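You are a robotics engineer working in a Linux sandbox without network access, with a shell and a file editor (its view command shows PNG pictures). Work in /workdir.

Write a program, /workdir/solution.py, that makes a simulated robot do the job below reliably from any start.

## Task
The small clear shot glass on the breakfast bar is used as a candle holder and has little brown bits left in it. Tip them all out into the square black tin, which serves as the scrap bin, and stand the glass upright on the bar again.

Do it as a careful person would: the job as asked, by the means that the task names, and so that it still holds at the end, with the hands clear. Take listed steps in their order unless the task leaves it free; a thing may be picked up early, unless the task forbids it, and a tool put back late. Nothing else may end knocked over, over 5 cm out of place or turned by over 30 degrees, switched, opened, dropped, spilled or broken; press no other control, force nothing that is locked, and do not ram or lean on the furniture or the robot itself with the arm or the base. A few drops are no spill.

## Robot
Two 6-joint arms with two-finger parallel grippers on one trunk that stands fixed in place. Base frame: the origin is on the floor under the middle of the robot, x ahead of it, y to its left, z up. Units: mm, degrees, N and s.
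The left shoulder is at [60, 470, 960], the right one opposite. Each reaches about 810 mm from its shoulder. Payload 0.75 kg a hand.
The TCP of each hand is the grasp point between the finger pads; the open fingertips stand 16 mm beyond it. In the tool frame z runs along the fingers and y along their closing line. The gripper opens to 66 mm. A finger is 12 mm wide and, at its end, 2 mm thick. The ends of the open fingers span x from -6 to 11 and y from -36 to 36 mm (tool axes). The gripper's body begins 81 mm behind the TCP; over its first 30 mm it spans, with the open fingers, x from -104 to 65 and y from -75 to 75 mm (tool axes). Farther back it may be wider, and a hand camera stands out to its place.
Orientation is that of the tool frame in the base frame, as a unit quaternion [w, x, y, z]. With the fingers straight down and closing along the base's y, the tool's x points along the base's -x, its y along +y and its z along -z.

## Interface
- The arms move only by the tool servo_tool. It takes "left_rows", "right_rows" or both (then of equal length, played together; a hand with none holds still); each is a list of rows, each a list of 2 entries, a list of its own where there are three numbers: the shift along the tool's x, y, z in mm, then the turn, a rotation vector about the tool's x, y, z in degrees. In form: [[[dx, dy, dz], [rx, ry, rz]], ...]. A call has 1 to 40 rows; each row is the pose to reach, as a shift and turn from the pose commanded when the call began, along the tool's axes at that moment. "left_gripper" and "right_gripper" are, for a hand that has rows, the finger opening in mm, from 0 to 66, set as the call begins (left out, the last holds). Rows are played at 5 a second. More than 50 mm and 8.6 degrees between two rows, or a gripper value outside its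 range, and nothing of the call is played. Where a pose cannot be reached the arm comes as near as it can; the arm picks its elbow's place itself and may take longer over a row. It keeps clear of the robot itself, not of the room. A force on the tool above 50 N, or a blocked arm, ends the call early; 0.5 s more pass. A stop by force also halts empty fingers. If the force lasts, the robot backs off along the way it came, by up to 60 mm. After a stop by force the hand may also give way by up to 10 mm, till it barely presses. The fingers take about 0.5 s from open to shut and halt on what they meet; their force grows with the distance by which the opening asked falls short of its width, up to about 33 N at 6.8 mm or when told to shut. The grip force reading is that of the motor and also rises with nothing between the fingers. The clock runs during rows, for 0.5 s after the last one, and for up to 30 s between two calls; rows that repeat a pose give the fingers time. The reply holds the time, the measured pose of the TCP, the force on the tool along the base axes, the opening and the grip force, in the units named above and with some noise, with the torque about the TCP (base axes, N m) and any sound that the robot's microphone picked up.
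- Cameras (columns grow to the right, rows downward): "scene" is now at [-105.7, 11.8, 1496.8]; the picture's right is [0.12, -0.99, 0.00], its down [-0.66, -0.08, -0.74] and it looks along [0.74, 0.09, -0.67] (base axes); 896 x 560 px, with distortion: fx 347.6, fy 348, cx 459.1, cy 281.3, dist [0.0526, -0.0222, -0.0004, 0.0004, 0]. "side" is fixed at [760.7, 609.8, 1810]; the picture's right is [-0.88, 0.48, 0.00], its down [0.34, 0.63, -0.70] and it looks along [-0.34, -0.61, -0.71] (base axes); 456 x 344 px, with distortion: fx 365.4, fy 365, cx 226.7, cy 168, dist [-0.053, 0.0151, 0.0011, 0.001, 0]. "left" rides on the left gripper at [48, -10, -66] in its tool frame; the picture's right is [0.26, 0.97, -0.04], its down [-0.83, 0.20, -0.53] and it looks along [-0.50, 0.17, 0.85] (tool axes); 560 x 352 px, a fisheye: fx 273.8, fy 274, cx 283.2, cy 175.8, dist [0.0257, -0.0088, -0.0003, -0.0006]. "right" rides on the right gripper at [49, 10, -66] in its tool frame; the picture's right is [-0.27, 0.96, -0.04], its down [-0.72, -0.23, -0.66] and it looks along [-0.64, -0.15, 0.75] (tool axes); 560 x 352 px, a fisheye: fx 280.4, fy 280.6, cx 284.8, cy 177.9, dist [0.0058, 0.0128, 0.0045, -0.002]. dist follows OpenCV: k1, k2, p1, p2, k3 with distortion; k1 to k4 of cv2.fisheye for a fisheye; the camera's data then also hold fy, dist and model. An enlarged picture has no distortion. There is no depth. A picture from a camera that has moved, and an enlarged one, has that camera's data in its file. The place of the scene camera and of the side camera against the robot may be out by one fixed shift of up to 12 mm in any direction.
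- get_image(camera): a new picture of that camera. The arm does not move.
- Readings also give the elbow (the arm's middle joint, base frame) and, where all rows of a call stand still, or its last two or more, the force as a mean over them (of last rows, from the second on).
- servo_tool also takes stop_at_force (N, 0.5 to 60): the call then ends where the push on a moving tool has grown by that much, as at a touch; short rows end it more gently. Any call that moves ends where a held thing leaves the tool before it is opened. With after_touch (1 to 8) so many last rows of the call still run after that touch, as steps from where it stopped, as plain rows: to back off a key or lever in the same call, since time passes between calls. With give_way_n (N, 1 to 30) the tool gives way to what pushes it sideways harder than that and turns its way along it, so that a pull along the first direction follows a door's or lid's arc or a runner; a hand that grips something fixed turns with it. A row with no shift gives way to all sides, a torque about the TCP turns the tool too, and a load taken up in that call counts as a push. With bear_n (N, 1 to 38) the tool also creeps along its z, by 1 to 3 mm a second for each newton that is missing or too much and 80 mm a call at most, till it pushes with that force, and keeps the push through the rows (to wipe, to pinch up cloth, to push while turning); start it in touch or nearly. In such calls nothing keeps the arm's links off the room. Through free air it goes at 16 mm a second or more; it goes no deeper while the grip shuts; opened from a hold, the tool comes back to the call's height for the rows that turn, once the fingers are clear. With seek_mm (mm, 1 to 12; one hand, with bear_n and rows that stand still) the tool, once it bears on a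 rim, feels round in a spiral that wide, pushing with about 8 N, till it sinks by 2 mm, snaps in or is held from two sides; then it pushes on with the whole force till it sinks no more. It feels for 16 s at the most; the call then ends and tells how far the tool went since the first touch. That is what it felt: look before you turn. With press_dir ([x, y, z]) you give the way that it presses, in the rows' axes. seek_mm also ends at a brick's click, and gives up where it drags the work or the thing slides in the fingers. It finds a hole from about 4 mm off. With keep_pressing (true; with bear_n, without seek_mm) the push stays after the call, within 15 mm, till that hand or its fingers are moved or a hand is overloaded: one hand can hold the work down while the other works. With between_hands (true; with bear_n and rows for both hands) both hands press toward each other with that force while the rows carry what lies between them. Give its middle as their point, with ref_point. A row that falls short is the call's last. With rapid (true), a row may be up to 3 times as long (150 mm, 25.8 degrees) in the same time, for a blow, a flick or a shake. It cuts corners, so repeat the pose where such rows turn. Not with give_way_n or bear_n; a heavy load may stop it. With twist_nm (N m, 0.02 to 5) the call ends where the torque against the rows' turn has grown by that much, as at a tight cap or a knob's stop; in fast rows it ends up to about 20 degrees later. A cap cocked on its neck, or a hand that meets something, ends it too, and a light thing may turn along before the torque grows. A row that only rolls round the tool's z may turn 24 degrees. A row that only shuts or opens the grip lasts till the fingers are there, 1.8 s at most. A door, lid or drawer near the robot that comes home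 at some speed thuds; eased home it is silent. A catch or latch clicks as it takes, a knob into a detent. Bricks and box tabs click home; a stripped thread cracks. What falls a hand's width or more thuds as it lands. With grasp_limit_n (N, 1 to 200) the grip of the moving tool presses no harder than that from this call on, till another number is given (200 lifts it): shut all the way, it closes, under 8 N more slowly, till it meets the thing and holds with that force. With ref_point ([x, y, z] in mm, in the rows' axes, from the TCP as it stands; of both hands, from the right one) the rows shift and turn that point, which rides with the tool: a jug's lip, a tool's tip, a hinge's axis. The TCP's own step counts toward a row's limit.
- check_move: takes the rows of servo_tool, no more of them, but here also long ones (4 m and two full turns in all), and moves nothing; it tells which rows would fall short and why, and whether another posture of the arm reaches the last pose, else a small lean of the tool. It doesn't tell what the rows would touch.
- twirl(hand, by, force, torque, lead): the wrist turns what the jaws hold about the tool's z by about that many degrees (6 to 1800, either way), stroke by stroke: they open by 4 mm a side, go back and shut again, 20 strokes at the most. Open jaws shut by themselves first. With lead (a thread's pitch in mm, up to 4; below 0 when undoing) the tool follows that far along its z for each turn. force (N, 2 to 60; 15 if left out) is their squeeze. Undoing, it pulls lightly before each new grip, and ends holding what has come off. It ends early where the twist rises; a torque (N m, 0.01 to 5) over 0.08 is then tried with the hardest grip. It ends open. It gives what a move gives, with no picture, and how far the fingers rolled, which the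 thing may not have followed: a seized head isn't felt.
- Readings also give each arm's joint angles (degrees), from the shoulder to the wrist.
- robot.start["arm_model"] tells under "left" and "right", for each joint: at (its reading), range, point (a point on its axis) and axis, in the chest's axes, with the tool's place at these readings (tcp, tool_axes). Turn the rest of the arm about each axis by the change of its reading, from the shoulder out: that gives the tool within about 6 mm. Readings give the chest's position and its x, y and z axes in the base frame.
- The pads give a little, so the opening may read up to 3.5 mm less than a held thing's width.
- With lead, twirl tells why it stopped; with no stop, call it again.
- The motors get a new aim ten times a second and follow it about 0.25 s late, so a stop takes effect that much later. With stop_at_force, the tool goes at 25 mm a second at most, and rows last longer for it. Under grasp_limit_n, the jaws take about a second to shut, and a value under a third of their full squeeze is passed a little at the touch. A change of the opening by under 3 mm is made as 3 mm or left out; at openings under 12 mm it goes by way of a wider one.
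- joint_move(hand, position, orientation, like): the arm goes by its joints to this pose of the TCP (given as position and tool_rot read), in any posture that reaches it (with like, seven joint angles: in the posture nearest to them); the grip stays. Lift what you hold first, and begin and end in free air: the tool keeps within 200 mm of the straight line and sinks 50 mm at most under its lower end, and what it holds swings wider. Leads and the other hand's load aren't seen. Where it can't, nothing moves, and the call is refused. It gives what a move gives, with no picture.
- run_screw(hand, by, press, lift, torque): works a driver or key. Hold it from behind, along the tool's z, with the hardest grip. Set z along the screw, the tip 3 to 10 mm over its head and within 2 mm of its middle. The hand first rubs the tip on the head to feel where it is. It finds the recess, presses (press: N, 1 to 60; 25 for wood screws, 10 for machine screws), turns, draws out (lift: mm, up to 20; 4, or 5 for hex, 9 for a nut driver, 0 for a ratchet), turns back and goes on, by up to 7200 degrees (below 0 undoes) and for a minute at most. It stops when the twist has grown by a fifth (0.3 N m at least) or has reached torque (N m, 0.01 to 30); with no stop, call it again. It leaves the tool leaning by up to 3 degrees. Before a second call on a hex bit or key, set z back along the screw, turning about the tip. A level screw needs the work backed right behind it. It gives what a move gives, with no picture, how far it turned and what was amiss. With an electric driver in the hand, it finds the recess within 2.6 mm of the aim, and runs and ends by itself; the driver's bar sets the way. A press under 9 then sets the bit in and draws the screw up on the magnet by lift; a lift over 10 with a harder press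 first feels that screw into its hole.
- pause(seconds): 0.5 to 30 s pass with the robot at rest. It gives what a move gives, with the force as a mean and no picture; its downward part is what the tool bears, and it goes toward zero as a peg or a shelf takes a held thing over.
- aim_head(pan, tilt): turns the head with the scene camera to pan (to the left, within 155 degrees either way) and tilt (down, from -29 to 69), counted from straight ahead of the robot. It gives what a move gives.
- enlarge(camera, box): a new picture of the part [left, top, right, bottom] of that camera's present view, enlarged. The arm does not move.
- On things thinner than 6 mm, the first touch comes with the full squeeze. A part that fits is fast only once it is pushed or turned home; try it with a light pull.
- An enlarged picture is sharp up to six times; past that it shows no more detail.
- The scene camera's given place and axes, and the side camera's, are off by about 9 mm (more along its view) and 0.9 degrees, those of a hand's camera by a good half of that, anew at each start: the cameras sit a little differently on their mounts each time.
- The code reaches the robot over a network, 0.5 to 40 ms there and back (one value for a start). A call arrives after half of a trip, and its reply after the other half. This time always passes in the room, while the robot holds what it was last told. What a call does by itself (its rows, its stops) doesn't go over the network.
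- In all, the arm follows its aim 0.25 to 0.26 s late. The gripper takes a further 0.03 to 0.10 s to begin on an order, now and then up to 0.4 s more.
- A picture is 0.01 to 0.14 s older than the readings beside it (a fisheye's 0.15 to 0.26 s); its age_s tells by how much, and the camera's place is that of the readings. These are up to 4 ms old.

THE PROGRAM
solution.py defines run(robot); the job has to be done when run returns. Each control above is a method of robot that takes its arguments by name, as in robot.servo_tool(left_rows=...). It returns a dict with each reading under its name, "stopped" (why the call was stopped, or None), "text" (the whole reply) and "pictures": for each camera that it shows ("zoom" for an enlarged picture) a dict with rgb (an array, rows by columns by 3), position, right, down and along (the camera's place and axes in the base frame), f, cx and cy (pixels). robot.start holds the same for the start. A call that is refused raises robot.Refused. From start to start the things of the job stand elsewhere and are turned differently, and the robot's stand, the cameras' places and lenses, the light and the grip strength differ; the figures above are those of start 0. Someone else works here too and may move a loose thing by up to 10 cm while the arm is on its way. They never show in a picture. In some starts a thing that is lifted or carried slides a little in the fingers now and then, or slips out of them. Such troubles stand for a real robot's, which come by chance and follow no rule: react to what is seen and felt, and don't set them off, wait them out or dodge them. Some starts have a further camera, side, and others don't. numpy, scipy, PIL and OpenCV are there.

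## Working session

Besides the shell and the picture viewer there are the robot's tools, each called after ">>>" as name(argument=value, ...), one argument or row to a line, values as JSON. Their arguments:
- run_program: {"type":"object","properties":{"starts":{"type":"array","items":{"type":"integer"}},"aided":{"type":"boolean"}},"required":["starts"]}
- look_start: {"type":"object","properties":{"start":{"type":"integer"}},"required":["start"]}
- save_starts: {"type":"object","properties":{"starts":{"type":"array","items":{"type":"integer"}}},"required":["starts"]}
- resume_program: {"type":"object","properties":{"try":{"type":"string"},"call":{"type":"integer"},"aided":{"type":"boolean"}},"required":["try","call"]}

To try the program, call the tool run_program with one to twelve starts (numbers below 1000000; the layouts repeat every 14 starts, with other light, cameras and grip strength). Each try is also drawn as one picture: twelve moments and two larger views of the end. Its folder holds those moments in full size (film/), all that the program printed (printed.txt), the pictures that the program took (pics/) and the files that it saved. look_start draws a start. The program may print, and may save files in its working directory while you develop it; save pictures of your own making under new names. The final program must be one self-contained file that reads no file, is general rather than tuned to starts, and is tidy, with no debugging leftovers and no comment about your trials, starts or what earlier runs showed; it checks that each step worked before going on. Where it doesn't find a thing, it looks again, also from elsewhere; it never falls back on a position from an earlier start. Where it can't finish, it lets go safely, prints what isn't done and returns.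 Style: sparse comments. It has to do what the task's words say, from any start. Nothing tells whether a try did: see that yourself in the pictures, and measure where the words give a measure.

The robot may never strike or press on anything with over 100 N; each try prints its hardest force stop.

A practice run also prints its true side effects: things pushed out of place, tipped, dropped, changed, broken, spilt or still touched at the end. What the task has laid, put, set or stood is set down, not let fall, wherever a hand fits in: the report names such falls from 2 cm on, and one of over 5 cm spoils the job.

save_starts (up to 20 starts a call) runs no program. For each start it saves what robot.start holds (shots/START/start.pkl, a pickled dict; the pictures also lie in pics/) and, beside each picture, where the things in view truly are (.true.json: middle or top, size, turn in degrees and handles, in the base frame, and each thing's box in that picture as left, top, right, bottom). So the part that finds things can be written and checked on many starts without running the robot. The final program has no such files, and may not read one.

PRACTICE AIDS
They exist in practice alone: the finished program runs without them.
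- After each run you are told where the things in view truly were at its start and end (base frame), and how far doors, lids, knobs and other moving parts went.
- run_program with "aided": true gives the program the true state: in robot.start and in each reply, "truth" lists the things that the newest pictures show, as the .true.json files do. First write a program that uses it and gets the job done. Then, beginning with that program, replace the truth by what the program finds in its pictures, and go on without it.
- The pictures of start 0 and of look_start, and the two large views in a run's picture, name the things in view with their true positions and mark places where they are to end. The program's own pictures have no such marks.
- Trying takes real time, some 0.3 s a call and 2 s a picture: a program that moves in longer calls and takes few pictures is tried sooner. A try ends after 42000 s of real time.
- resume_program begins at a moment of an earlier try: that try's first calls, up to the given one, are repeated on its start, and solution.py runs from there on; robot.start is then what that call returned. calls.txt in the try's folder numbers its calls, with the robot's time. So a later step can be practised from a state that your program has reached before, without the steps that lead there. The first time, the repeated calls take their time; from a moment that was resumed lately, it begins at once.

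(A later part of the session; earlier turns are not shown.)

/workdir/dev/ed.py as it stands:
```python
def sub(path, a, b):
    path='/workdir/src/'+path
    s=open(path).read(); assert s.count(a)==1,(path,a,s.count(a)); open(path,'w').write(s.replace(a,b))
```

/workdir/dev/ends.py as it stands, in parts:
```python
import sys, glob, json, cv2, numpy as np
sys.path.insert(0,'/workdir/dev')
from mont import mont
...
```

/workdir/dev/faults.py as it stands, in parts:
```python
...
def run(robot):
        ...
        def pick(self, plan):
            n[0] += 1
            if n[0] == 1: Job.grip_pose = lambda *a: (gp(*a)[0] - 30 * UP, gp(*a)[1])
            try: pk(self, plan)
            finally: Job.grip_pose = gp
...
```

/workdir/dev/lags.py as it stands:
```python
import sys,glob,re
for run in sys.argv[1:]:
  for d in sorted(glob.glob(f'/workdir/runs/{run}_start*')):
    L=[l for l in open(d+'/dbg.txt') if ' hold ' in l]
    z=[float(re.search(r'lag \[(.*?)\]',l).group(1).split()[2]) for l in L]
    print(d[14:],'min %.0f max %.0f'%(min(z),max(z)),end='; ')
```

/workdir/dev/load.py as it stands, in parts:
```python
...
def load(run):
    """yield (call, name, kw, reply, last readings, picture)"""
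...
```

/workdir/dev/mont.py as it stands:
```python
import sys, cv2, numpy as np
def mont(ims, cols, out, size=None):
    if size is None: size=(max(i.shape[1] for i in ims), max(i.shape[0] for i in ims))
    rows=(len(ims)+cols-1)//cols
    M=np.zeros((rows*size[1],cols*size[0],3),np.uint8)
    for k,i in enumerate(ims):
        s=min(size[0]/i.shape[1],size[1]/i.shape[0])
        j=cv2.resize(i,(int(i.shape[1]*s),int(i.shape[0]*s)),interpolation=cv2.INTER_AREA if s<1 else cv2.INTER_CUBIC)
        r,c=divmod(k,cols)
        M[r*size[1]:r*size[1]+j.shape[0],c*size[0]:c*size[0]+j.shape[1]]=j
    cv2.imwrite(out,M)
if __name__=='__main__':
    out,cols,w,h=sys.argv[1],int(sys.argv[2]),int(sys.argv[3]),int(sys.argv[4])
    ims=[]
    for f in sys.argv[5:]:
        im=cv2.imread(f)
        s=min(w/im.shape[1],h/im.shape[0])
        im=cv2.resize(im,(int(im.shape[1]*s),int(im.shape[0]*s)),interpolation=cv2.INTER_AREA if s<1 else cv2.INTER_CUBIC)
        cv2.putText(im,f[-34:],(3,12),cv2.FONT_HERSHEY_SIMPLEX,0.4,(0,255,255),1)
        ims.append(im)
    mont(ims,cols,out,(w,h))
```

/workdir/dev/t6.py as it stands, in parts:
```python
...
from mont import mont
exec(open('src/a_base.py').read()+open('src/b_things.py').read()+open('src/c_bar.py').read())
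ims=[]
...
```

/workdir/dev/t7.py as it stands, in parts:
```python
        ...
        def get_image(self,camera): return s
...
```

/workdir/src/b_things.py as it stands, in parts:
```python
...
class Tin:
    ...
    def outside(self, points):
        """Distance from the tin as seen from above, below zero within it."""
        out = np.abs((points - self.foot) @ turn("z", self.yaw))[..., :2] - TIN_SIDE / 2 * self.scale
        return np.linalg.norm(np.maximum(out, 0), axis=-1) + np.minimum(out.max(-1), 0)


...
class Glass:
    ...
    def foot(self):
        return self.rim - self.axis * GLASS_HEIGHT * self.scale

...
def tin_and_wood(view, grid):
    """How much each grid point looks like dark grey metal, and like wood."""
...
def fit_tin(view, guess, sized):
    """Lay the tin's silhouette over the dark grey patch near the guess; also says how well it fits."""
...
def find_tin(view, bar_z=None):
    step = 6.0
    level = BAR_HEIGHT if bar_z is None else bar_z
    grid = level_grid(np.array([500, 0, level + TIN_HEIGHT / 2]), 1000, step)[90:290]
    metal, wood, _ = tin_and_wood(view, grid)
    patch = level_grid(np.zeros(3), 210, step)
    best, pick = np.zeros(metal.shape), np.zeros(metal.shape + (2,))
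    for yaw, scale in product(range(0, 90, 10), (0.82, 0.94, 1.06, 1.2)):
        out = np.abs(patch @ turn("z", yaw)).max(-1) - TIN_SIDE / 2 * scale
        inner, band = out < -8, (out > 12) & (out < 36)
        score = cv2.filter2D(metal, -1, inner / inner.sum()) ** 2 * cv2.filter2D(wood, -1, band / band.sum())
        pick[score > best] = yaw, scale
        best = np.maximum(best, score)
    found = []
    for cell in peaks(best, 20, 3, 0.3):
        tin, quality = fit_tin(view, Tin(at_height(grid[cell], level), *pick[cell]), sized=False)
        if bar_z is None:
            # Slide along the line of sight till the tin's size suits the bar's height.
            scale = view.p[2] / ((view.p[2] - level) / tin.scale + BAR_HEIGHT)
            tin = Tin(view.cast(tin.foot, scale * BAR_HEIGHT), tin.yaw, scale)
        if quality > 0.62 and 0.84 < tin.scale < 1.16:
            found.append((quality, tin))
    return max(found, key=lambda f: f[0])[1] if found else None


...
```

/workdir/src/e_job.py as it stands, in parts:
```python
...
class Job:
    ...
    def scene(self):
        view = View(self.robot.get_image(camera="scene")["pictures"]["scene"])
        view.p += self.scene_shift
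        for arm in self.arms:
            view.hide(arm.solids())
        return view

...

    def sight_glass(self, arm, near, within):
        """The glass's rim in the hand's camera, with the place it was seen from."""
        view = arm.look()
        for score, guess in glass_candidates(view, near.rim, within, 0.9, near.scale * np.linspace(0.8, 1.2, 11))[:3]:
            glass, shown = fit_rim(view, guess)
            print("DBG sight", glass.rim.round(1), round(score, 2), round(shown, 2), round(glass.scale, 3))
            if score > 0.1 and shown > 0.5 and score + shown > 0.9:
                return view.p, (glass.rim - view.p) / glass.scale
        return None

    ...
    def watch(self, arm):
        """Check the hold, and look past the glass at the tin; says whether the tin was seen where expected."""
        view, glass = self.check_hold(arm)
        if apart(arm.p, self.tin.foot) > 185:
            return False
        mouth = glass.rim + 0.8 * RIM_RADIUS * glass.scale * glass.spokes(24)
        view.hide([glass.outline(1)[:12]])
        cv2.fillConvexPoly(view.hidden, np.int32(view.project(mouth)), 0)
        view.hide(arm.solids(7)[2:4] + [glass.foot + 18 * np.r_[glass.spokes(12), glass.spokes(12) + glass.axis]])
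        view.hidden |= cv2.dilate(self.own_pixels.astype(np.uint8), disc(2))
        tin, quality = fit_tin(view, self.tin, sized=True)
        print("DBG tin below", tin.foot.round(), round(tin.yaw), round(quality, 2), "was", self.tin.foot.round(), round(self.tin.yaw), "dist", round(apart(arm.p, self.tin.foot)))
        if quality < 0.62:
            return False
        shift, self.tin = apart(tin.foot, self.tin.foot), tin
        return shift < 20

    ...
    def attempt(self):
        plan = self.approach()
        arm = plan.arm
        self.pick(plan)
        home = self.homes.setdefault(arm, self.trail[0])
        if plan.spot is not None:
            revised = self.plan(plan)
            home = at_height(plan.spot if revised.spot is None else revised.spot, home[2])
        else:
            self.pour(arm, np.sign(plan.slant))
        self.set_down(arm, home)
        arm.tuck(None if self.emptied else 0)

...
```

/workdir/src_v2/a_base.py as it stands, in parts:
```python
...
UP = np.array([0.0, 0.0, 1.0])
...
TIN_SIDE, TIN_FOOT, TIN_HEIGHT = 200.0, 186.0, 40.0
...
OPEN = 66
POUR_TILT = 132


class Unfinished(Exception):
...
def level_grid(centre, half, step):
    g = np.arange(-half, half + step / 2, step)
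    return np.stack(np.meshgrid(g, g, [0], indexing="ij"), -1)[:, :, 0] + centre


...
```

>>> run_program(
  starts=[0,2,3,4,5,6,7,8,9,10,11,12],
  aided=true,
)

```text
start 0: the program ran to its end; ended at 126 s after 86 calls; force stops 0; side effects: none; picture: runs/020_start0/film.png
truly, at the start (base frame, mm): shot glass middle [755.0, -309.0, 997.0], turned -163.0 degrees; brownie tin middle [442.0, -69.0, 989.0], turned -11.0 degrees; coffee mill crank middle [340.0, 416.0, 1033.0], turned to 0.0 degrees (shut 0.0, open 360.0); grounds drawer middle [434.0, 327.0, 991.0], slid to 0.0 (shut 0.0, open 80.0); apple middle [599.0, 477.0, 1013.0], turned -38.0 degrees; bean ramekin middle [457.0, 198.0, 992.0], turned -31.0 degrees; fruit bowl middle [641.0, 492.0, 1006.0], turned -40.0 degrees; orange middle [650.0, 535.0, 1016.0]; apple middle [676.0, 466.0, 1011.0], turned -40.0 degrees
truly, at the end (base frame, mm): shot glass middle [757.0, -309.0, 997.0], turned -164.0 degrees; brownie tin middle [442.0, -69.0, 989.0], turned -11.0 degrees; coffee mill crank middle [340.0, 416.0, 1033.0], turned to 0.0 degrees (shut 0.0, open 360.0); grounds drawer middle [434.0, 327.0, 991.0], slid to 0.0 (shut 0.0, open 80.0); apple middle [599.0, 477.0, 1013.0], turned -38.0 degrees; bean ramekin middle [457.0, 198.0, 992.0], turned -31.0 degrees; fruit bowl middle [641.0, 492.0, 1006.0], turned -40.0 degrees; orange middle [650.0, 535.0, 1016.0]; apple middle [676.0, 466.0, 1011.0], turned -40.0 degrees
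truly, parts that move: coffee mill crank turns from 0 (shut) to 360 (open) degrees: 0 at the start, 0 to 0 on the way, 0 at the end; grounds drawer slides from 0 (shut) to 80 (open) mm: 0 at the start, 0 to 0 on the way, 0 at the end
Done: the bits are in the tin and the glass stands on the bar.

start 2: the program ran to its end; ended at 98 s after 70 calls; force stops 0; side effects: none; picture: runs/020_start2/film.png
truly, at the start (base frame, mm): shot glass middle [661.0, -147.0, 951.0], turned -27.0 degrees; brownie tin middle [371.0, 165.0, 943.0], turned 104.0 degrees; coffee mill crank middle [367.0, 583.0, 985.0], turned to 0.0 degrees (shut 0.0, open 360.0); grounds drawer middle [450.0, 491.0, 945.0], slid to 0.0 (shut 0.0, open 77.0); bean ramekin middle [522.0, 283.0, 946.0], turned -39.0 degrees; apple middle [619.0, 622.0, 966.0], turned -41.0 degrees; water jug middle [667.0, 342.0, 997.0], turned 174.0 degrees; fruit bowl middle [660.0, 634.0, 959.0], turned -44.0 degrees
truly, at the end (base frame, mm): shot glass middle [662.0, -148.0, 951.0], turned -30.0 degrees; brownie tin middle [371.0, 165.0, 943.0], turned 104.0 degrees; coffee mill crank middle [367.0, 583.0, 985.0], turned to 0.0 degrees (shut 0.0, open 360.0); grounds drawer middle [450.0, 491.0, 945.0], slid to 0.0 (shut 0.0, open 77.0); bean ramekin middle [522.0, 283.0, 946.0], turned -39.0 degrees; apple middle [619.0, 622.0, 966.0], turned -41.0 degrees; water jug middle [667.0, 342.0, 997.0], turned 174.0 degrees; fruit bowl middle [660.0, 634.0, 959.0], turned -44.0 degrees
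truly, parts that move: coffee mill crank turns from 0 (shut) to 360 (open) degrees: 0 at the start, 0 to 0 on the way, 0 at the end; grounds drawer slides from 0 (shut) to 77 (open) mm: 0 at the start, 0 to 0 on the way, 0 at the end
Done: the bits are in the tin and the glass stands on the bar.

start 3: the program ran to its end; ended at 91 s after 69 calls; force stops 0; side effects: none; picture: runs/020_start3/film.png
truly, at the start (base frame, mm): shot glass middle [377.0, -586.0, 973.0], turned 102.0 degrees; brownie tin middle [365.0, -142.0, 966.0], turned -171.0 degrees; teaspoon middle [519.0, -308.0, 949.0], turned 13.0 degrees
truly, at the end (base frame, mm): shot glass middle [380.0, -588.0, 973.0], turned 102.0 degrees; brownie tin middle [364.0, -134.0, 966.0], turned -171.0 degrees; strawberry middle [572.0, -539.0, 965.0], turned -174.0 degrees; strawberry middle [587.0, -512.0, 965.0], turned 114.0 degrees; berry bowl middle [598.0, -536.0, 969.0], turned -102.0 degrees; strawberry middle [592.0, -562.0, 965.0], turned -102.0 degrees; teaspoon middle [519.0, -308.0, 949.0], turned 13.0 degrees; strawberry middle [617.0, -519.0, 965.0], turned 42.0 degrees; strawberry middle [620.0, -549.0, 965.0], turned -30.0 degrees; tealight middle [410.0, -762.0, 953.0], turned -133.0 degrees
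truly, parts that move: grounds drawer slides from 0 (shut) to 78 (open) mm: 0 at the start, 0 to 0 on the way, 0 at the end; coffee mill crank turns from 0 (shut) to 360 (open) degrees: 0 at the start, 0 to 0 on the way, 0 at the end
Done: the bits are in the tin and the glass stands on the bar.

start 4: the program ran to its end; ended at 113 s after 85 calls; force stops 0; side effects: none; picture: runs/020_start4/film.png
truly, at the start (base frame, mm): shot glass middle [529.0, 454.0, 899.0], turned -96.0 degrees; brownie tin middle [367.0, 641.0, 892.0], turned 144.0 degrees; tealight middle [663.0, 393.0, 880.0], turned 150.0 degrees
truly, at the end (base frame, mm): shot glass middle [532.0, 452.0, 899.0], turned -96.0 degrees; brownie tin middle [367.0, 641.0, 892.0], turned 144.0 degrees
truly, parts that move: grounds drawer slides from 0 (shut) to 72 (open) mm: 0 at the start, 0 to 0 on the way, 0 at the end
Done: the bits are in the tin and the glass stands on the bar.

start 5: the program ran to its end; ended at 158 s after 119 calls; force stops 0; side effects: none; picture: runs/020_start5/film.png
truly, at the start (base frame, mm): shot glass middle [730.0, -347.0, 898.0], turned -79.0 degrees; brownie tin middle [458.0, -134.0, 891.0], turned -146.0 degrees; coffee mill crank middle [482.0, 288.0, 930.0], turned to 0.0 degrees (shut 0.0, open 360.0)
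truly, at the end (base frame, mm): shot glass middle [734.0, -341.0, 898.0], turned -91.0 degrees; brownie tin middle [458.0, -134.0, 891.0], turned -146.0 degrees; coffee mill crank middle [482.0, 288.0, 930.0], turned to 0.0 degrees (shut 0.0, open 360.0)
truly, parts that move: coffee mill crank turns from 0 (shut) to 360 (open) degrees: 0 at the start, 0 to 0 on the way, 0 at the end; grounds drawer slides from 0 (shut) to 72 (open) mm: 0 at the start, 0 to 0 on the way, 0 at the end
Recovering: the glass slid in the fingers.
Done: the bits are in the tin and the glass stands on the bar.

start 6: the program ran to its end; ended at 127 s after 83 calls; force stops 0; side effects: none; picture: runs/020_start6/film.png
truly, at the start (base frame, mm): shot glass middle [618.0, -372.0, 988.0], turned -155.0 degrees; brownie tin middle [524.0, -60.0, 980.0], turned 96.0 degrees; tealight middle [585.0, -583.0, 967.0], turned -43.0 degrees
truly, at the end (base frame, mm): shot glass middle [622.0, -373.0, 988.0], turned -132.0 degrees; brownie tin middle [524.0, -60.0, 980.0], turned 96.0 degrees; tealight middle [585.0, -583.0, 967.0], turned -43.0 degrees
truly, parts that move: grounds drawer slides from 0 (shut) to 79 (open) mm: 0 at the start, 0 to 0 on the way, 0 at the end; coffee mill crank turns from 0 (shut) to 360 (open) degrees: 0 at the start, 0 to 0 on the way, 0 at the end
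Done: the bits are in the tin and the glass stands on the bar.

start 7: the program ran to its end; ended at 102 s after 80 calls; force stops 0; side effects: none; picture: runs/020_start7/film.png
truly, at the start (base frame, mm): shot glass middle [552.0, -494.0, 991.0], turned -111.0 degrees; brownie tin middle [495.0, -15.0, 983.0], turned -22.0 degrees; tealight middle [538.0, -588.0, 970.0], turned 99.0 degrees
truly, at the end (base frame, mm): shot glass middle [555.0, -496.0, 991.0], turned -110.0 degrees; brownie tin middle [495.0, -15.0, 983.0], turned -22.0 degrees; tealight middle [538.0, -588.0, 970.0], turned 99.0 degrees
truly, parts that move: grounds drawer slides from 0 (shut) to 79 (open) mm: 0 at the start, 0 to 0 on the way, 0 at the end; coffee mill crank turns from 0 (shut) to 360 (open) degrees: 0 at the start, 0 to 0 on the way, 0 at the end
Done: the bits are in the tin and the glass stands on the bar.

start 8: the program ran to its end; ended at 106 s after 77 calls; force stops 0; side effects: none; picture: runs/020_start8/film.png
truly, at the start (base frame, mm): shot glass middle [727.0, -199.0, 904.0], turned -72.0 degrees; brownie tin middle [524.0, -22.0, 897.0], turned -42.0 degrees; coffee mill crank middle [485.0, 446.0, 936.0], turned to 0.0 degrees (shut 0.0, open 360.0); grounds drawer middle [557.0, 355.0, 898.0], slid to 0.0 (shut 0.0, open 72.0)
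truly, at the end (base frame, mm): shot glass middle [728.0, -201.0, 904.0], turned -77.0 degrees; brownie tin middle [524.0, -22.0, 897.0], turned -42.0 degrees; coffee mill crank middle [485.0, 446.0, 936.0], turned to 0.0 degrees (shut 0.0, open 360.0)
truly, parts that move: coffee mill crank turns from 0 (shut) to 360 (open) degrees: 0 at the start, 0 to 0 on the way, 0 at the end; grounds drawer slides from 0 (shut) to 72 (open) mm: 0 at the start, 0 to 0 on the way, 0 at the end
Recovering: the glass slipped out of the fingers.
Done: the bits are in the tin and the glass stands on the bar.

start 9: the program ran to its end; ended at 115 s after 80 calls; force stops 1, the hardest at 57 N; side effects: none; picture: runs/020_start9/film.png
truly, at the start (base frame, mm): shot glass middle [427.0, -673.0, 884.0], turned -116.0 degrees; brownie tin middle [400.0, -426.0, 877.0], turned 40.0 degrees; teaspoon middle [558.0, -445.0, 862.0], turned 10.0 degrees; strawberry middle [578.0, -590.0, 876.0], turned 131.0 degrees; bean ramekin middle [598.0, -329.0, 879.0], turned -36.0 degrees; strawberry middle [572.0, -617.0, 876.0], turned -157.0 degrees
truly, at the end (base frame, mm): shot glass middle [430.0, -676.0, 884.0], turned -116.0 degrees; brownie tin middle [400.0, -426.0, 877.0], turned 40.0 degrees
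truly, parts that move: grounds drawer slides from 0 (shut) to 70 (open) mm: 0 at the start, 0 to 0 on the way, 0 at the end; coffee mill crank turns from 0 (shut) to 360 (open) degrees: 0 at the start, 0 to 0 on the way, 0 at the end
Recovering: the right arm was stopped on its way.
Done: the bits are in the tin and the glass stands on the bar.

start 10: the program ran to its end; ended at 42 s after 32 calls; force stops 0; side effects: none; picture: runs/020_start10/film.png
truly, at the start (base frame, mm): shot glass middle [465.0, -692.0, 864.0], turned -94.0 degrees; brownie tin middle [366.0, -445.0, 857.0], turned 4.0 degrees; tealight middle [436.0, -793.0, 845.0], turned -113.0 degrees
truly, at the end (base frame, mm): shot glass middle [466.0, -695.0, 864.0], turned -97.0 degrees; brownie tin middle [366.0, -445.0, 857.0], turned 4.0 degrees; strawberry middle [554.0, -642.0, 856.0], turned -121.0 degrees; strawberry middle [543.0, -618.0, 856.0], turned 167.0 degrees; tealight middle [436.0, -793.0, 845.0], turned -113.0 degrees; berry bowl middle [566.0, -623.0, 860.0], turned -121.0 degrees; strawberry middle [581.0, -640.0, 856.0], turned -49.0 degrees; strawberry middle [564.0, -600.0, 856.0], turned 95.0 degrees; strawberry middle [587.0, -614.0, 856.0], turned 23.0 degrees; orange half middle [601.0, -796.0, 870.0], turned -99.0 degrees; orange half middle [552.0, -866.0, 870.0], turned -99.0 degrees; serving board middle [570.0, -871.0, 845.0], turned -99.0 degrees; probe thermometer middle [721.0, -768.0, 846.0], turned -86.0 degrees; teaspoon middle [520.0, -445.0, 842.0], turned 33.0 degrees; orange half middle [576.0, -947.0, 870.0], turned -99.0 degrees; water jug middle [639.0, -435.0, 905.0], turned 163.0 degrees
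Not done: the bits are not all in the tin and the glass is not seen standing (injected).

start 11: the program ran to its end; ended at 134 s after 89 calls; force stops 0; side effects: none; picture: runs/020_start11/film.png
truly, at the start (base frame, mm): shot glass middle [770.0, -250.0, 895.0], turned 119.0 degrees; brownie tin middle [465.0, 15.0, 888.0], turned -14.0 degrees; coffee mill crank middle [457.0, 413.0, 927.0], turned to 0.0 degrees (shut 0.0, open 360.0); grounds drawer middle [534.0, 326.0, 889.0], slid to 0.0 (shut 0.0, open 72.0)
truly, at the end (base frame, mm): shot glass middle [772.0, -247.0, 895.0], turned 119.0 degrees; brownie tin middle [465.0, 15.0, 888.0], turned -14.0 degrees; coffee mill crank middle [457.0, 413.0, 927.0], turned to 0.0 degrees (shut 0.0, open 360.0); grounds drawer middle [534.0, 326.0, 889.0], slid to 0.0 (shut 0.0, open 72.0)
truly, parts that move: coffee mill crank turns from 0 (shut) to 360 (open) degrees: 0 at the start, 0 to 0 on the way, 0 at the end; grounds drawer slides from 0 (shut) to 72 (open) mm: 0 at the start, 0 to 0 on the way, 0 at the end
Done: the bits are in the tin and the glass stands on the bar.

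start 12: the program ran to its end; ended at 147 s after 112 calls; force stops 0; side effects: none; picture: runs/020_start12/film.png
truly, at the start (base frame, mm): shot glass middle [585.0, -560.0, 901.0], turned 115.0 degrees; brownie tin middle [502.0, -112.0, 894.0], turned 68.0 degrees
truly, at the end (base frame, mm): shot glass middle [590.0, -567.0, 901.0], turned 112.0 degrees; brownie tin middle [502.0, -112.0, 894.0], turned 68.0 degrees
truly, parts that move: grounds drawer slides from 0 (shut) to 72 (open) mm: 0 at the start, 0 to 0 on the way, 0 at the end; coffee mill crank turns from 0 (shut) to 360 (open) degrees: 0 at the start, 0 to 0 on the way, 0 at the end
Recovering: the glass slid in the fingers.
Done: the bits are in the tin and the glass stands on the bar.
```

```bash
cd /workdir && python3 dev/ends.py 020; grep -h "tucked" runs/020_start7/dbg.txt; grep -h "pick\|TEXT\|PROBLEM" runs/020_start9/dbg.txt | head -8 | cut -c1-200; for s in 2 3 5 12; do echo == $s; grep "truetin\|tin below\|MOVED" runs/020_start$s/dbg.txt | cut -c1-110; done
```

```text
  4   5.2 tucked [  8. 101.  61.  -1.  99.   0.]
 10  17.0 tucked [  8.  99.  63.  -0. 100.  -0.]
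 11  17.8 tucked [  8.  99.  63.   0. 100.  -0.]
 80 102.2 tucked [  8.  99.  63.  -0. 100.  -0.]
 10  18.0 pick 120  glass [ 419.4 -674.   903.1] 0.936 miss [  -0.4    3.7 -121.5] lag [0.7 0.5 0.2]
 13  20.5 pick 80  glass [ 419.6 -671.3  902.4] 0.937 miss [ -1.1   3.3 -81.9] lag [ 1.4 -0.5  1.2]
 16  23.1 pick 48  glass [ 420.3 -668.7  901.6] 0.94 miss [  0.7   1.7 -48.5] lag [-0.   0.9 -0.4]
 18  26.2 TEXT stops so far: 1, the hardest at 57 N
 18  26.2 TEXT stopped in row 3 (right hand): the force on the tool passed its limit at 57 N (the readings are from after the stop); the commanded pose is now the measured one
 18  26.2 PROBLEM Unfinished('the right arm was stopped on its way') 
 19  28.0 TEXT stops so far: 1, the hardest at 57 N
 20  31.0 TEXT stops so far: 1, the hardest at 57 N
== 2
  0   0.0 truetin [371. 165.]
 38  45.4 tin below [373. 187. 926.] 14 0.93 was [459.  97. 926.] 14 dist 87
 40  47.9 tin below [380. 167. 926.] 13 0.41 was [373. 187. 926.] 14 dist 98
 42  49.8 tin below [376. 179. 926.] 14 0.86 was [373. 187. 926.] 14 dist 7
== 3
  0   0.0 truetin [ 365. -142.]
 34  40.3 MOVED brownie tin [ 365. -142.] [ 364. -135.]
 40  44.6 tin below [ 372. -129.  945.] 10 0.74 was [359. -48. 945.] 9 dist 184
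 42  46.7 tin below [ 369. -128.  945.] 9 0.85 was [ 372. -129.  945.] 10 dist 35
== 5
  0   0.0 truetin [ 458. -134.]
 88 109.4 tin below [ 472. -129.  871.] 35 0.0 was [ 471. -127.  871.] 35 dist 179
 90 110.7 tin below [ 470. -128.  871.] 35 0.0 was [ 471. -127.  871.] 35 dist 179
 92 112.8 tin below [ 474. -140.  871.] 35 0.86 was [ 471. -127.  871.] 35 dist 67
 94 114.1 tin below [ 478. -143.  871.] 38 0.91 was [ 474. -140.  871.] 35 dist 36
== 12
  0   0.0 truetin [ 502. -112.]
 78  96.4 tin below [ 490. -100.  872.] 50 0.69 was [ 515. -108.  872.] 69 dist 86
 80  98.6 tin below [ 491. -105.  872.] 65 0.87 was [ 490. -100.  872.] 50 dist 25
 82  99.7 tin below [ 491. -105.  872.] 65 0.78 was [ 491. -105.  872.] 65 dist 36
```

View /tmp/ends.png

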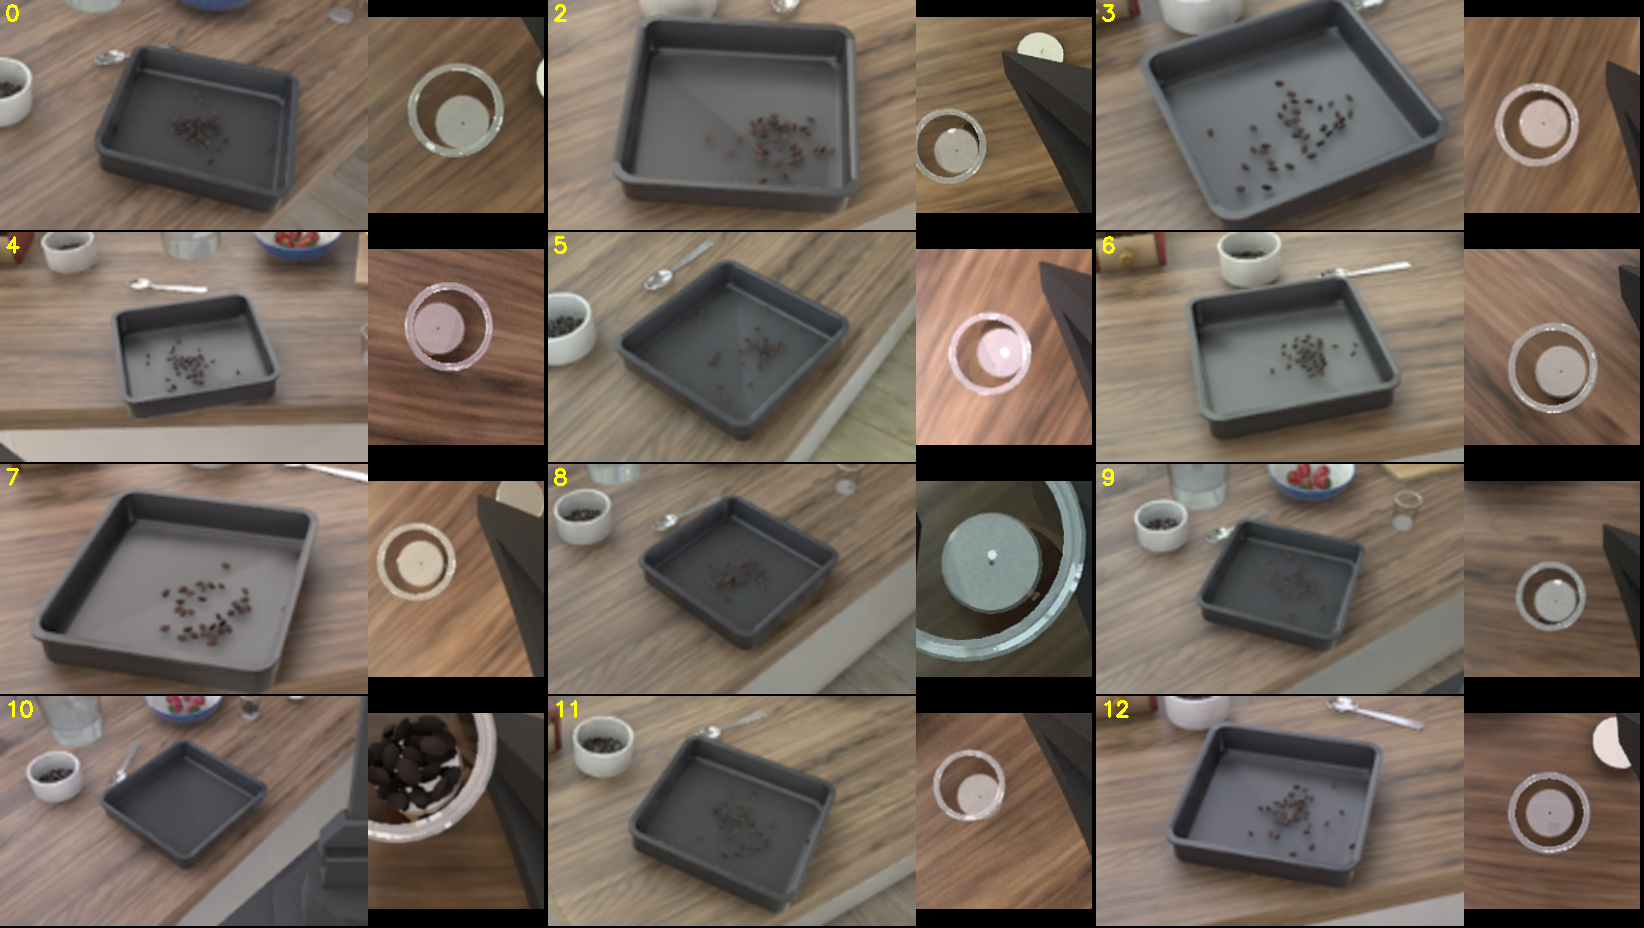

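```bash
cd /workdir && cat > /tmp/e6.py <<'EOF'
import sys; sys.path.insert(0,'/workdir/dev')
from ed import sub
sub('e_job.py','''    def sight_glass(self, arm, near, within):
''','''    def track_tin(self):
        """Look for the tin anew if bare wood shows where it stood."""
        view = self.scene()
        grid = level_grid(self.tin.foot + TIN_HEIGHT / 2 * UP, 120, 6)
        bare = tin_and_wood(view, grid)[1][self.tin.outside(grid) < -15].mean()
        print("DBG bare", round(bare, 3))
        if bare > 0.08:
            tin, quality = fit_tin(view, self.tin, sized=True)
            print("DBG tracked", tin.foot.round(), round(quality, 2))
            if quality > TIN_MATCH:
                self.tin = tin

    def sight_glass(self, arm, near, within):
''')
sub('e_job.py','''        self.pick(plan)
        home =''','''        self.pick(plan)
        self.track_tin()
        home =''')
sub('e_job.py','if quality < 0.62:','if quality < TIN_MATCH:')
sub('b_things.py','if quality > 0.62 and','if quality > TIN_MATCH and')
sub('a_base.py','''POUR_TILT = 132
''','''POUR_TILT = 132
TIN_MATCH = 0.62  # least quality of fit at which a dark patch counts as the tin
''')
EOF
python3 /tmp/e6.py; sed -i 's/- 30 \* UP, gp/- 20 * UP, gp/' dev/faults.py; sh build.sh; cat dev/faults.py >> solution.py; python3 -m py_compile solution.py
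```

```text
(no output)
```

>>> run_program(
  starts=[3,9,13,5,12,1],
  aided=true,
)

```text
start 3: the program ran to its end; ended at 96 s after 74 calls; force stops 0; side effects: none; picture: runs/021_start3/film.png
truly, at the start (base frame, mm): shot glass middle [377.0, -586.0, 973.0], turned 102.0 degrees; brownie tin middle [365.0, -142.0, 966.0], turned -171.0 degrees; teaspoon middle [519.0, -308.0, 949.0], turned 13.0 degrees
truly, at the end (base frame, mm): shot glass middle [380.0, -588.0, 973.0], turned 102.0 degrees; brownie tin middle [365.0, -142.0, 966.0], turned -171.0 degrees; tealight middle [410.0, -762.0, 953.0], turned -133.0 degrees; orange half middle [590.0, -725.0, 980.0], turned -58.0 degrees; strawberry middle [572.0, -539.0, 965.0], turned -174.0 degrees; strawberry middle [592.0, -562.0, 965.0], turned -102.0 degrees
truly, parts that move: grounds drawer slides from 0 (shut) to 78 (open) mm: 0 at the start, 0 to 0 on the way, 0 at the end; coffee mill crank turns from 0 (shut) to 360 (open) degrees: 0 at the start, 0 to 0 on the way, 0 at the end
Done: the bits are in the tin and the glass stands on the bar.

start 9: the program ran to its end; ended at 129 s after 99 calls; force stops 0; side effects: none; picture: runs/021_start9/film.png
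truly, at the start (base frame, mm): shot glass middle [427.0, -673.0, 884.0], turned -116.0 degrees; brownie tin middle [400.0, -426.0, 877.0], turned 40.0 degrees; teaspoon middle [558.0, -445.0, 862.0], turned 10.0 degrees; strawberry middle [578.0, -590.0, 876.0], turned 131.0 degrees; bean ramekin middle [598.0, -329.0, 879.0], turned -36.0 degrees; strawberry middle [572.0, -617.0, 876.0], turned -157.0 degrees
truly, at the end (base frame, mm): shot glass middle [429.0, -670.0, 884.0], turned -85.0 degrees; brownie tin middle [400.0, -426.0, 877.0], turned 40.0 degrees
truly, parts that move: grounds drawer slides from 0 (shut) to 70 (open) mm: 0 at the start, 0 to 0 on the way, 0 at the end; coffee mill crank turns from 0 (shut) to 360 (open) degrees: 0 at the start, 0 to 0 on the way, 0 at the end
Recovering: the fingers did not get round the glass.
Done: the bits are in the tin and the glass stands on the bar.

start 13: the program ran to its end; ended at 81 s after 60 calls; force stops 0; side effects: none; picture: runs/021_start13/film.png
truly, at the start (base frame, mm): shot glass middle [500.0, -535.0, 870.0], turned 2.0 degrees; brownie tin middle [436.0, -326.0, 863.0], turned -36.0 degrees
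truly, at the end (base frame, mm): shot glass middle [501.0, -532.0, 870.0], turned 2.0 degrees; brownie tin middle [436.0, -326.0, 863.0], turned -36.0 degrees
truly, parts that move: grounds drawer slides from 0 (shut) to 70 (open) mm: 0 at the start, 0 to 0 on the way, 0 at the end
Done: the bits are in the tin and the glass stands on the bar.

start 5: the program ran to its end; ended at 147 s after 134 calls; force stops 0; side effects: shot glass tipped; picture: runs/021_start5/film.png
truly, at the start (base frame, mm): shot glass middle [730.0, -347.0, 898.0], turned -79.0 degrees; brownie tin middle [458.0, -134.0, 891.0], turned -146.0 degrees; coffee mill crank middle [482.0, 288.0, 930.0], turned to 0.0 degrees (shut 0.0, open 360.0)
truly, at the end (base frame, mm): shot glass middle [645.0, -220.0, 891.0], turned -17.0 degrees; brownie tin middle [458.0, -134.0, 891.0], turned -146.0 degrees
truly, parts that move: coffee mill crank turns from 0 (shut) to 360 (open) degrees: 0 at the start, 0 to 0 on the way, 0 at the end; grounds drawer slides from 0 (shut) to 72 (open) mm: 0 at the start, 0 to 0 on the way, 0 at the end
Recovering: the glass slid in the fingers.
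Recovering: the glass is not seen standing where it was put.
Not done: the glass is not seen standing (the glass was not found standing on the bar).

start 12: the program ran to its end; ended at 102 s after 78 calls; force stops 0; side effects: none; picture: runs/021_start12/film.png
truly, at the start (base frame, mm): shot glass middle [585.0, -560.0, 901.0], turned 115.0 degrees; brownie tin middle [502.0, -112.0, 894.0], turned 68.0 degrees
truly, at the end (base frame, mm): shot glass middle [590.0, -561.0, 901.0], turned 106.0 degrees; brownie tin middle [502.0, -112.0, 894.0], turned 68.0 degrees
truly, parts that move: grounds drawer slides from 0 (shut) to 72 (open) mm: 0 at the start, 0 to 0 on the way, 0 at the end; coffee mill crank turns from 0 (shut) to 360 (open) degrees: 0 at the start, 0 to 0 on the way, 0 at the end
Done: the bits are in the tin and the glass stands on the bar.

start 1: the program ran to its end; ended at 185 s after 126 calls; force stops 0; side effects: none; picture: runs/021_start1/film.png
truly, at the start (base frame, mm): shot glass middle [729.0, -227.0, 889.0], turned 104.0 degrees; brownie tin middle [695.0, 172.0, 882.0], turned 20.0 degrees
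truly, at the end (base frame, mm): shot glass middle [624.0, -22.0, 889.0], turned 127.0 degrees; brownie tin middle [695.0, 172.0, 882.0], turned 20.0 degrees
truly, parts that move: grounds drawer slides from 0 (shut) to 71 (open) mm: 0 at the start, 0 to 0 on the way, 0 at the end; coffee mill crank turns from 0 (shut) to 360 (open) degrees: 0 at the start, 0 to 0 on the way, 0 at the end
Done: the bits are in the tin and the glass stands on the bar.
```

```bash
cd /workdir && grep -h "pick 0\|TEXT\|PROBLEM\|hold" runs/021_start9/dbg.txt | head -8 | cut -c1-160; for s in 1 3 5 9 12 13; do echo == $s; grep "truetin\|bare\|tracked\|MOVED" runs/021_start$s/dbg.txt | cut -c1-110; done; python3 dev/lags.py 021
```

```text
 23  30.3 pick 0 BLOCKED glass [ 420.8 -665.8  901.7] 0.942 miss [-2.   4.5 -7.8] lag [ 0.3 -0.  -0.9]
 31  37.9 pick 0 BLOCKED glass [ 420.8 -666.1  901.9] 0.941 miss [-2.1  3.8 -7.7] lag [-0.  -0.1 -0.8]
 31  37.9 PROBLEM Unfinished('the fingers did not get round the glass') 
 52  71.2 pick 0  glass [ 420.5 -666.8  902. ] 0.941 miss [1.4 2.9 1.5] lag [-0.7  1.1 -1.7]
 57  75.0 pick 0  glass [ 420.7 -667.3  902.2] 0.941 miss [ 0.  -1.8  1. ] lag [ 0.1  1.3 -0.8]
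 59  76.6 hold [ 16.4   0.1 -19.1] 1.0 33.5 lag [ 0.8  0.9 -0.4] foot 1
 62  78.0 hold [ 16.7   0.1 -18.8] 1.0 33.5 lag [-0.6  0.7 -5.2] foot 11
 64  79.1 hold [ 16.2  -0.2 -18.8] 1.0 33.5 lag [ 0.6 -1.   0.5] foot 16
== 1
  0   0.0 truetin [695. 172.]
 41  52.6 bare 0.0
 93 125.3 bare 0.0
== 3
  0   0.0 truetin [ 365. -142.]
 26  34.0 bare 0.458
 26  34.0 tracked [ 374. -143.  939.] 0.86
== 5
  0   0.0 truetin [ 458. -134.]
 33  41.2 bare 0.421
 33  41.2 tracked [ 464. -117.  863.] 0.97
== 9
  0   0.0 truetin [ 400. -426.]
 60  76.6 bare 0.0
== 12
  0   0.0 truetin [ 502. -112.]
 29  36.0 bare 0.377
 29  36.0 tracked [ 517. -109.  872.] 0.9
== 13
  0   0.0 truetin [ 436. -326.]
 25  28.9 bare 0.366
 25  28.9 tracked [ 448. -339.  848.] 0.88
021_start1 min -13 max 8; 021_start12 min -7 max 7; 021_start13 min -2 max 6; 021_start3 min -6 max 9; 021_start5 min -4 max 13; 021_start9 min -5 max 7; 
```

```bash
cd /workdir && awk '$1>=32' runs/021_start5/dbg.txt | grep -v "tin below\|spot" | cut -c1-120 | head -70; python3 dev/mont.py /tmp/z.png 4 400 252 $(ls runs/021_start5/pics/*_right.png | tail -8)
```

```text
 32  41.2    true [728.0, -344.0] [871.0, 927.0] 4
 32  41.2 hold [ 16.6   0.2 -18.4] 0.98 34.9 lag [0.2 1.5 1.2] foot 2
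 33  41.2    true [728.0, -344.0] [871.0, 927.0] 4
 33  41.2 bare 0.421
 33  41.2 tracked [ 464. -117.  863.] 0.97
 35  43.1    true [728.0, -344.0] [882.0, 938.0] 4
 35  43.1 hold [ 16.5   0.1 -18.6] 0.98 34.9 lag [ 0.6  1.4 -4.1] foot 12
 37  45.2    true [645.0, -269.0] [885.0, 941.0] 3
 37  45.2 hold [ 16.9   0.  -18.6] 1.0 34.9 lag [-1.  -0.4 -0.4] foot 16
 39  46.3    true [633.0, -256.0] [888.0, 943.0] 2
 39  46.3 hold [ 16.7   0.1 -18.8] 1.0 34.9 lag [ 0.8 -1.4  2.1] foot 18
 41  48.1    true [631.0, -255.0] [920.0, 975.0] 3
 41  48.1 hold [ 16.7  -0.2 -18.4] 0.98 34.9 lag [-1.5 -0.9 -2.6] foot 49
 43  49.2    true [617.0, -241.0] [922.0, 977.0] 2
 43  49.2 hold [ 16.8   0.  -18.4] 1.0 34.7 lag [-1.2 -0.7 -1.1] foot 51
 45  50.7    true [617.0, -240.0] [935.0, 991.0] 3
 45  50.7 hold [ 16.7   0.2 -18.4] 0.97 34.7 lag [-1.6  0.3 -2.2] foot 64
 47  52.8    true [527.0, -174.0] [946.0, 1001.0] 1
 47  52.8 hold [ 16.7  -0.1 -18.3] 1.0 34.7 lag [0.7 0.9 3.2] foot 74
 49  54.7    true [453.0, -116.0] [949.0, 1005.0] 3
 49  54.7 hold [ 18.8   0.2 -24.4] 0.95 33.7 lag [-0.5 -1.3  1.2] foot 78
 49  54.7 pour 0.4 [60, 36] [84, 84, 84, 84, 84, 84, 84, 84, 84, 84, 84, 84, 84, 90, 100, 107, 112, 114, 114]
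 52  60.5 lag [-2.6  0.2 -4.4] 32.5
 53  66.8 lag [-0.2 -0.8  0.6] 32.5
 55  71.5    true [461.0, -108.0] [980.0, 1037.0] 6
 55  71.5 hold [ 25.    0.2 -32.7] 0.93 31.8 lag [2.1 1.8 4.7] foot 108
 55  71.5 floor 0.0
 57  73.9    true [550.0, -190.0] [954.0, 1013.0] 5
 57  73.9 hold [ 25.    0.1 -33.1] 0.97 31.8 lag [-0.1 -1.3 -2.1] foot 85
 57  73.9 PROBLEM Unfinished('the glass slid in the fingers') 
 57  73.9 PRINT Recovering: the glass slid in the fingers.
 59  76.4    true [632.0, -250.0] [885.0, 943.0] 6
 59  76.4 hold [ 24.9   0.  -32.7] 1.0 31.8 lag [-0.1  0.8 -1.4] foot 16
 61  78.2 down 8 2.5
 62  79.2 down 5 3.7
 63  80.3 down 2 6.9
 64  81.4 down -1 10.1
 65  82.5 down -4 13.2
 66  82.5    true [636.0, -252.0] [880.0, 938.0] 6
 66  82.5 hold [ 24.8   0.1 -33.1] 0.98 31.8 lag [ 4.3 -1.  13.2] foot 10
 70  88.1    true [645.0, -220.0] [865.0, 917.0] 86
 70  88.1 sight [ 630.8 -225.6  924.9] 0.13 0.18 0.885
 70  88.1 sight [ 650.2 -230.2  924.9] 0.11 0.28 0.847
 70  88.1 sight [ 636.8 -261.5  924.9] 0.02 0.12 0.975
 70  88.1 PROBLEM Unfinished('the glass is not seen standing where it was put') 
 70  88.1 PRINT Recovering: the glass is not seen standing where it was put.
 74  98.7    true [645.0, -220.0] [865.0, 917.0] 86
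 79  98.7    true [645.0, -220.0] [865.0, 917.0] 86
 88 106.9    true [645.0, -220.0] [865.0, 917.0] 86
 95 110.2    true [645.0, -220.0] [865.0, 917.0] 86
102 114.2    true [645.0, -220.0] [865.0, 917.0] 86
111 125.2    true [645.0, -220.0] [865.0, 917.0] 86
118 129.3    true [645.0, -220.0] [865.0, 917.0] 86
123 142.4    true [645.0, -220.0] [865.0, 917.0] 86
130 145.9    true [645.0, -220.0] [865.0, 917.0] 86
134 145.9 PRINT Not done: the glass is not seen standing (the glass was not found standing on the bar).
```

View /tmp/z.png

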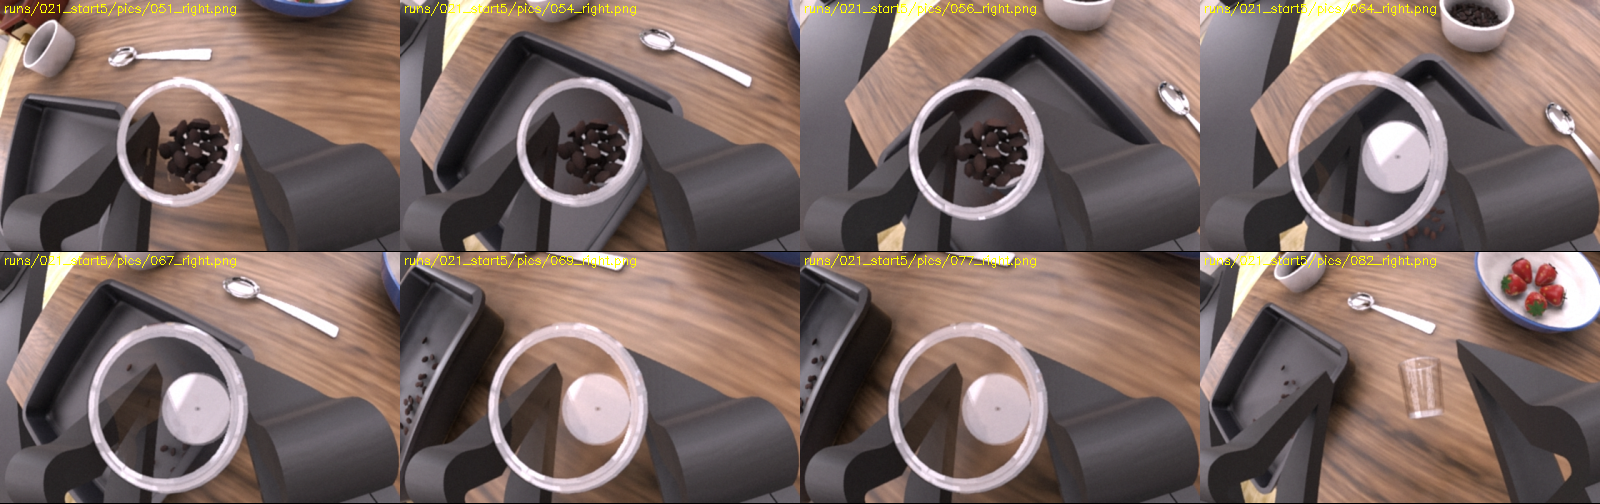

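```bash
cd /workdir && python3 - <<'EOF'
import pickle
L=pickle.load(open('runs/021_start5/log.pkl','rb'))
for i in range(58,69):
    n,kw,r=L[i]
    if n=='servo_tool': print(i+1,r['t'],r['right_position'],r['right_ft_force'],r['right_wrist_torque'],r['right_gripper_width'],r['right_finger_force'],r['right_joint angles'])
EOF
cat > solution.py <<'EOF'
def run(robot):
    def show(tag, r):
        t = robot.get_image(camera="right")
        g = [o for o in t["truth"] if o["name"] == "shot glass"]
        print(tag, r["right_position"], r["right_ft_force"], r["right_gripper_width"], [(o["centre"], o["foot_top_z"], o["tilt"]) for o in g])
    s = robot.get_image(camera="scene")
    b = [o for o in s["truth"] if o["name"] == "shot glass"]
    print(b and b[0].get("box"), list(robot.start["pictures"]))
    if b and b[0].get("box"):
        x, y = b[0]["box"][:2]
        robot.enlarge(camera="scene", box=[x - 30, y - 20, x + 130, y + 80])
    Z = [[[0, 0, 0], [0, 0, 0]]]
    show("open", robot.servo_tool(right_rows=Z * 3, right_gripper=66, grasp_limit_n=33))
    show("wait", robot.servo_tool(right_rows=Z * 3))
EOF
```

```text
60 77.3 [628.1, -231.5, 886.1] [-7.5, -1.8, 3.2] [0.16, 0.24, 0.2] 31.8 30.1 [9.4, 50.0, 0.0, 57.1, 51.3, 65.8, 87.8]
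61 78.2 [628.8, -231.7, 885.6] [5.8, 0.4, 3.0] [0.1, 0.24, 0.3] 31.8 30.4 [9.4, 50.0, 0.0, 57.1, 51.3, 65.5, 87.8]
62 79.2 [629.2, -232.0, 883.8] [7.7, 0.7, 6.0] [-0.63, 0.33, 0.16] 31.8 29.7 [9.4, 50.1, 0.0, 57.3, 51.3, 65.3, 87.7]
63 80.3 [629.8, -232.1, 884.0] [8.6, 0.2, 9.1] [-1.13, 0.47, 0.01] 31.8 30.3 [9.4, 50.1, 0.0, 57.3, 51.4, 65.1, 87.8]
64 81.4 [630.8, -232.5, 884.2] [14.9, -0.2, 13.2] [-2.09, 0.71, -0.09] 31.8 29.8 [9.4, 50.1, 0.0, 57.4, 51.5, 64.8, 88.0]
65 82.5 [631.5, -232.4, 884.3] [15.0, 0.8, 15.0] [-2.55, 0.89, -0.21] 31.8 30.3 [9.3, 50.0, 0.0, 57.5, 51.7, 64.6, 88.0]
67 83.8 [631.8, -232.6, 885.1] [12.9, -0.6, 16.2] [-2.16, 0.78, -0.37] 65.8 0.2 [9.3, 50.0, 0.0, 57.5, 52.0, 64.6, 88.0]
68 87.1 [630.5, -231.8, 985.3] [-3.8, 0.2, -9.6] [0.15, -0.24, -0.24] 65.8 0.0 [9.2, 45.5, 0.0, 46.8, 48.1, 75.2, 100.5]
```

>>> resume_program(
  try="021_start5",
  call=66,
  aided=true,
)

```text
start 5: the program ran to its end; ended at 85 s after 5 calls; force stops 0; side effects: shot glass tipped; the hand isn't clear of shot glass; picture: runs/022_start5/film.png
truly, at the start (base frame, mm): shot glass middle [730.0, -347.0, 898.0], turned -79.0 degrees; brownie tin middle [458.0, -134.0, 891.0], turned -146.0 degrees; coffee mill crank middle [482.0, 288.0, 930.0], turned to 0.0 degrees (shut 0.0, open 360.0)
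truly, at the end (base frame, mm): shot glass middle [645.0, -220.0, 891.0], turned -17.0 degrees; brownie tin middle [458.0, -134.0, 891.0], turned -146.0 degrees; teaspoon middle [646.0, -106.0, 875.0], turned 38.0 degrees; strawberry middle [807.0, -181.0, 890.0], turned -128.0 degrees; strawberry middle [799.0, -152.0, 890.0], turned 160.0 degrees; berry bowl middle [823.0, -161.0, 894.0], turned -56.0 degrees; strawberry middle [836.0, -181.0, 890.0], turned -56.0 degrees; strawberry middle [824.0, -138.0, 890.0], turned 88.0 degrees; strawberry middle [845.0, -154.0, 890.0], turned 16.0 degrees; tealight middle [736.0, -505.0, 879.0], turned 162.0 degrees; orange half middle [933.0, -340.0, 904.0], turned -34.0 degrees; bean ramekin middle [545.0, 59.0, 893.0], turned -1.0 degrees; water jug middle [825.0, 15.0, 941.0], turned 173.0 degrees; probe thermometer middle [1014.0, -255.0, 879.0], turned -51.0 degrees; coffee mill crank middle [482.0, 288.0, 930.0], turned to 0.0 degrees (shut 0.0, open 360.0); orange half middle [977.0, -417.0, 904.0], turned -34.0 degrees
truly, parts that move: coffee mill crank turns from 0 (shut) to 360 (open) degrees: 0 at the start, 0 to 0 on the way, 0 at the end; grounds drawer slides from 0 (shut) to 72 (open) mm: 0 at the start, 0 to 0 on the way, 0 at the end
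None ['right']
open [631.9, -232.5, 884.9] [12.4, -0.3, 15.8] 65.8 [([645.0, -220.0, 891.0], [865.0, 917.0], 86)]
wait [631.9, -232.5, 884.9] [12.8, -1.2, 15.4] 65.8 [([645.0, -220.0, 891.0], [865.0, 917.0], 86)]
```

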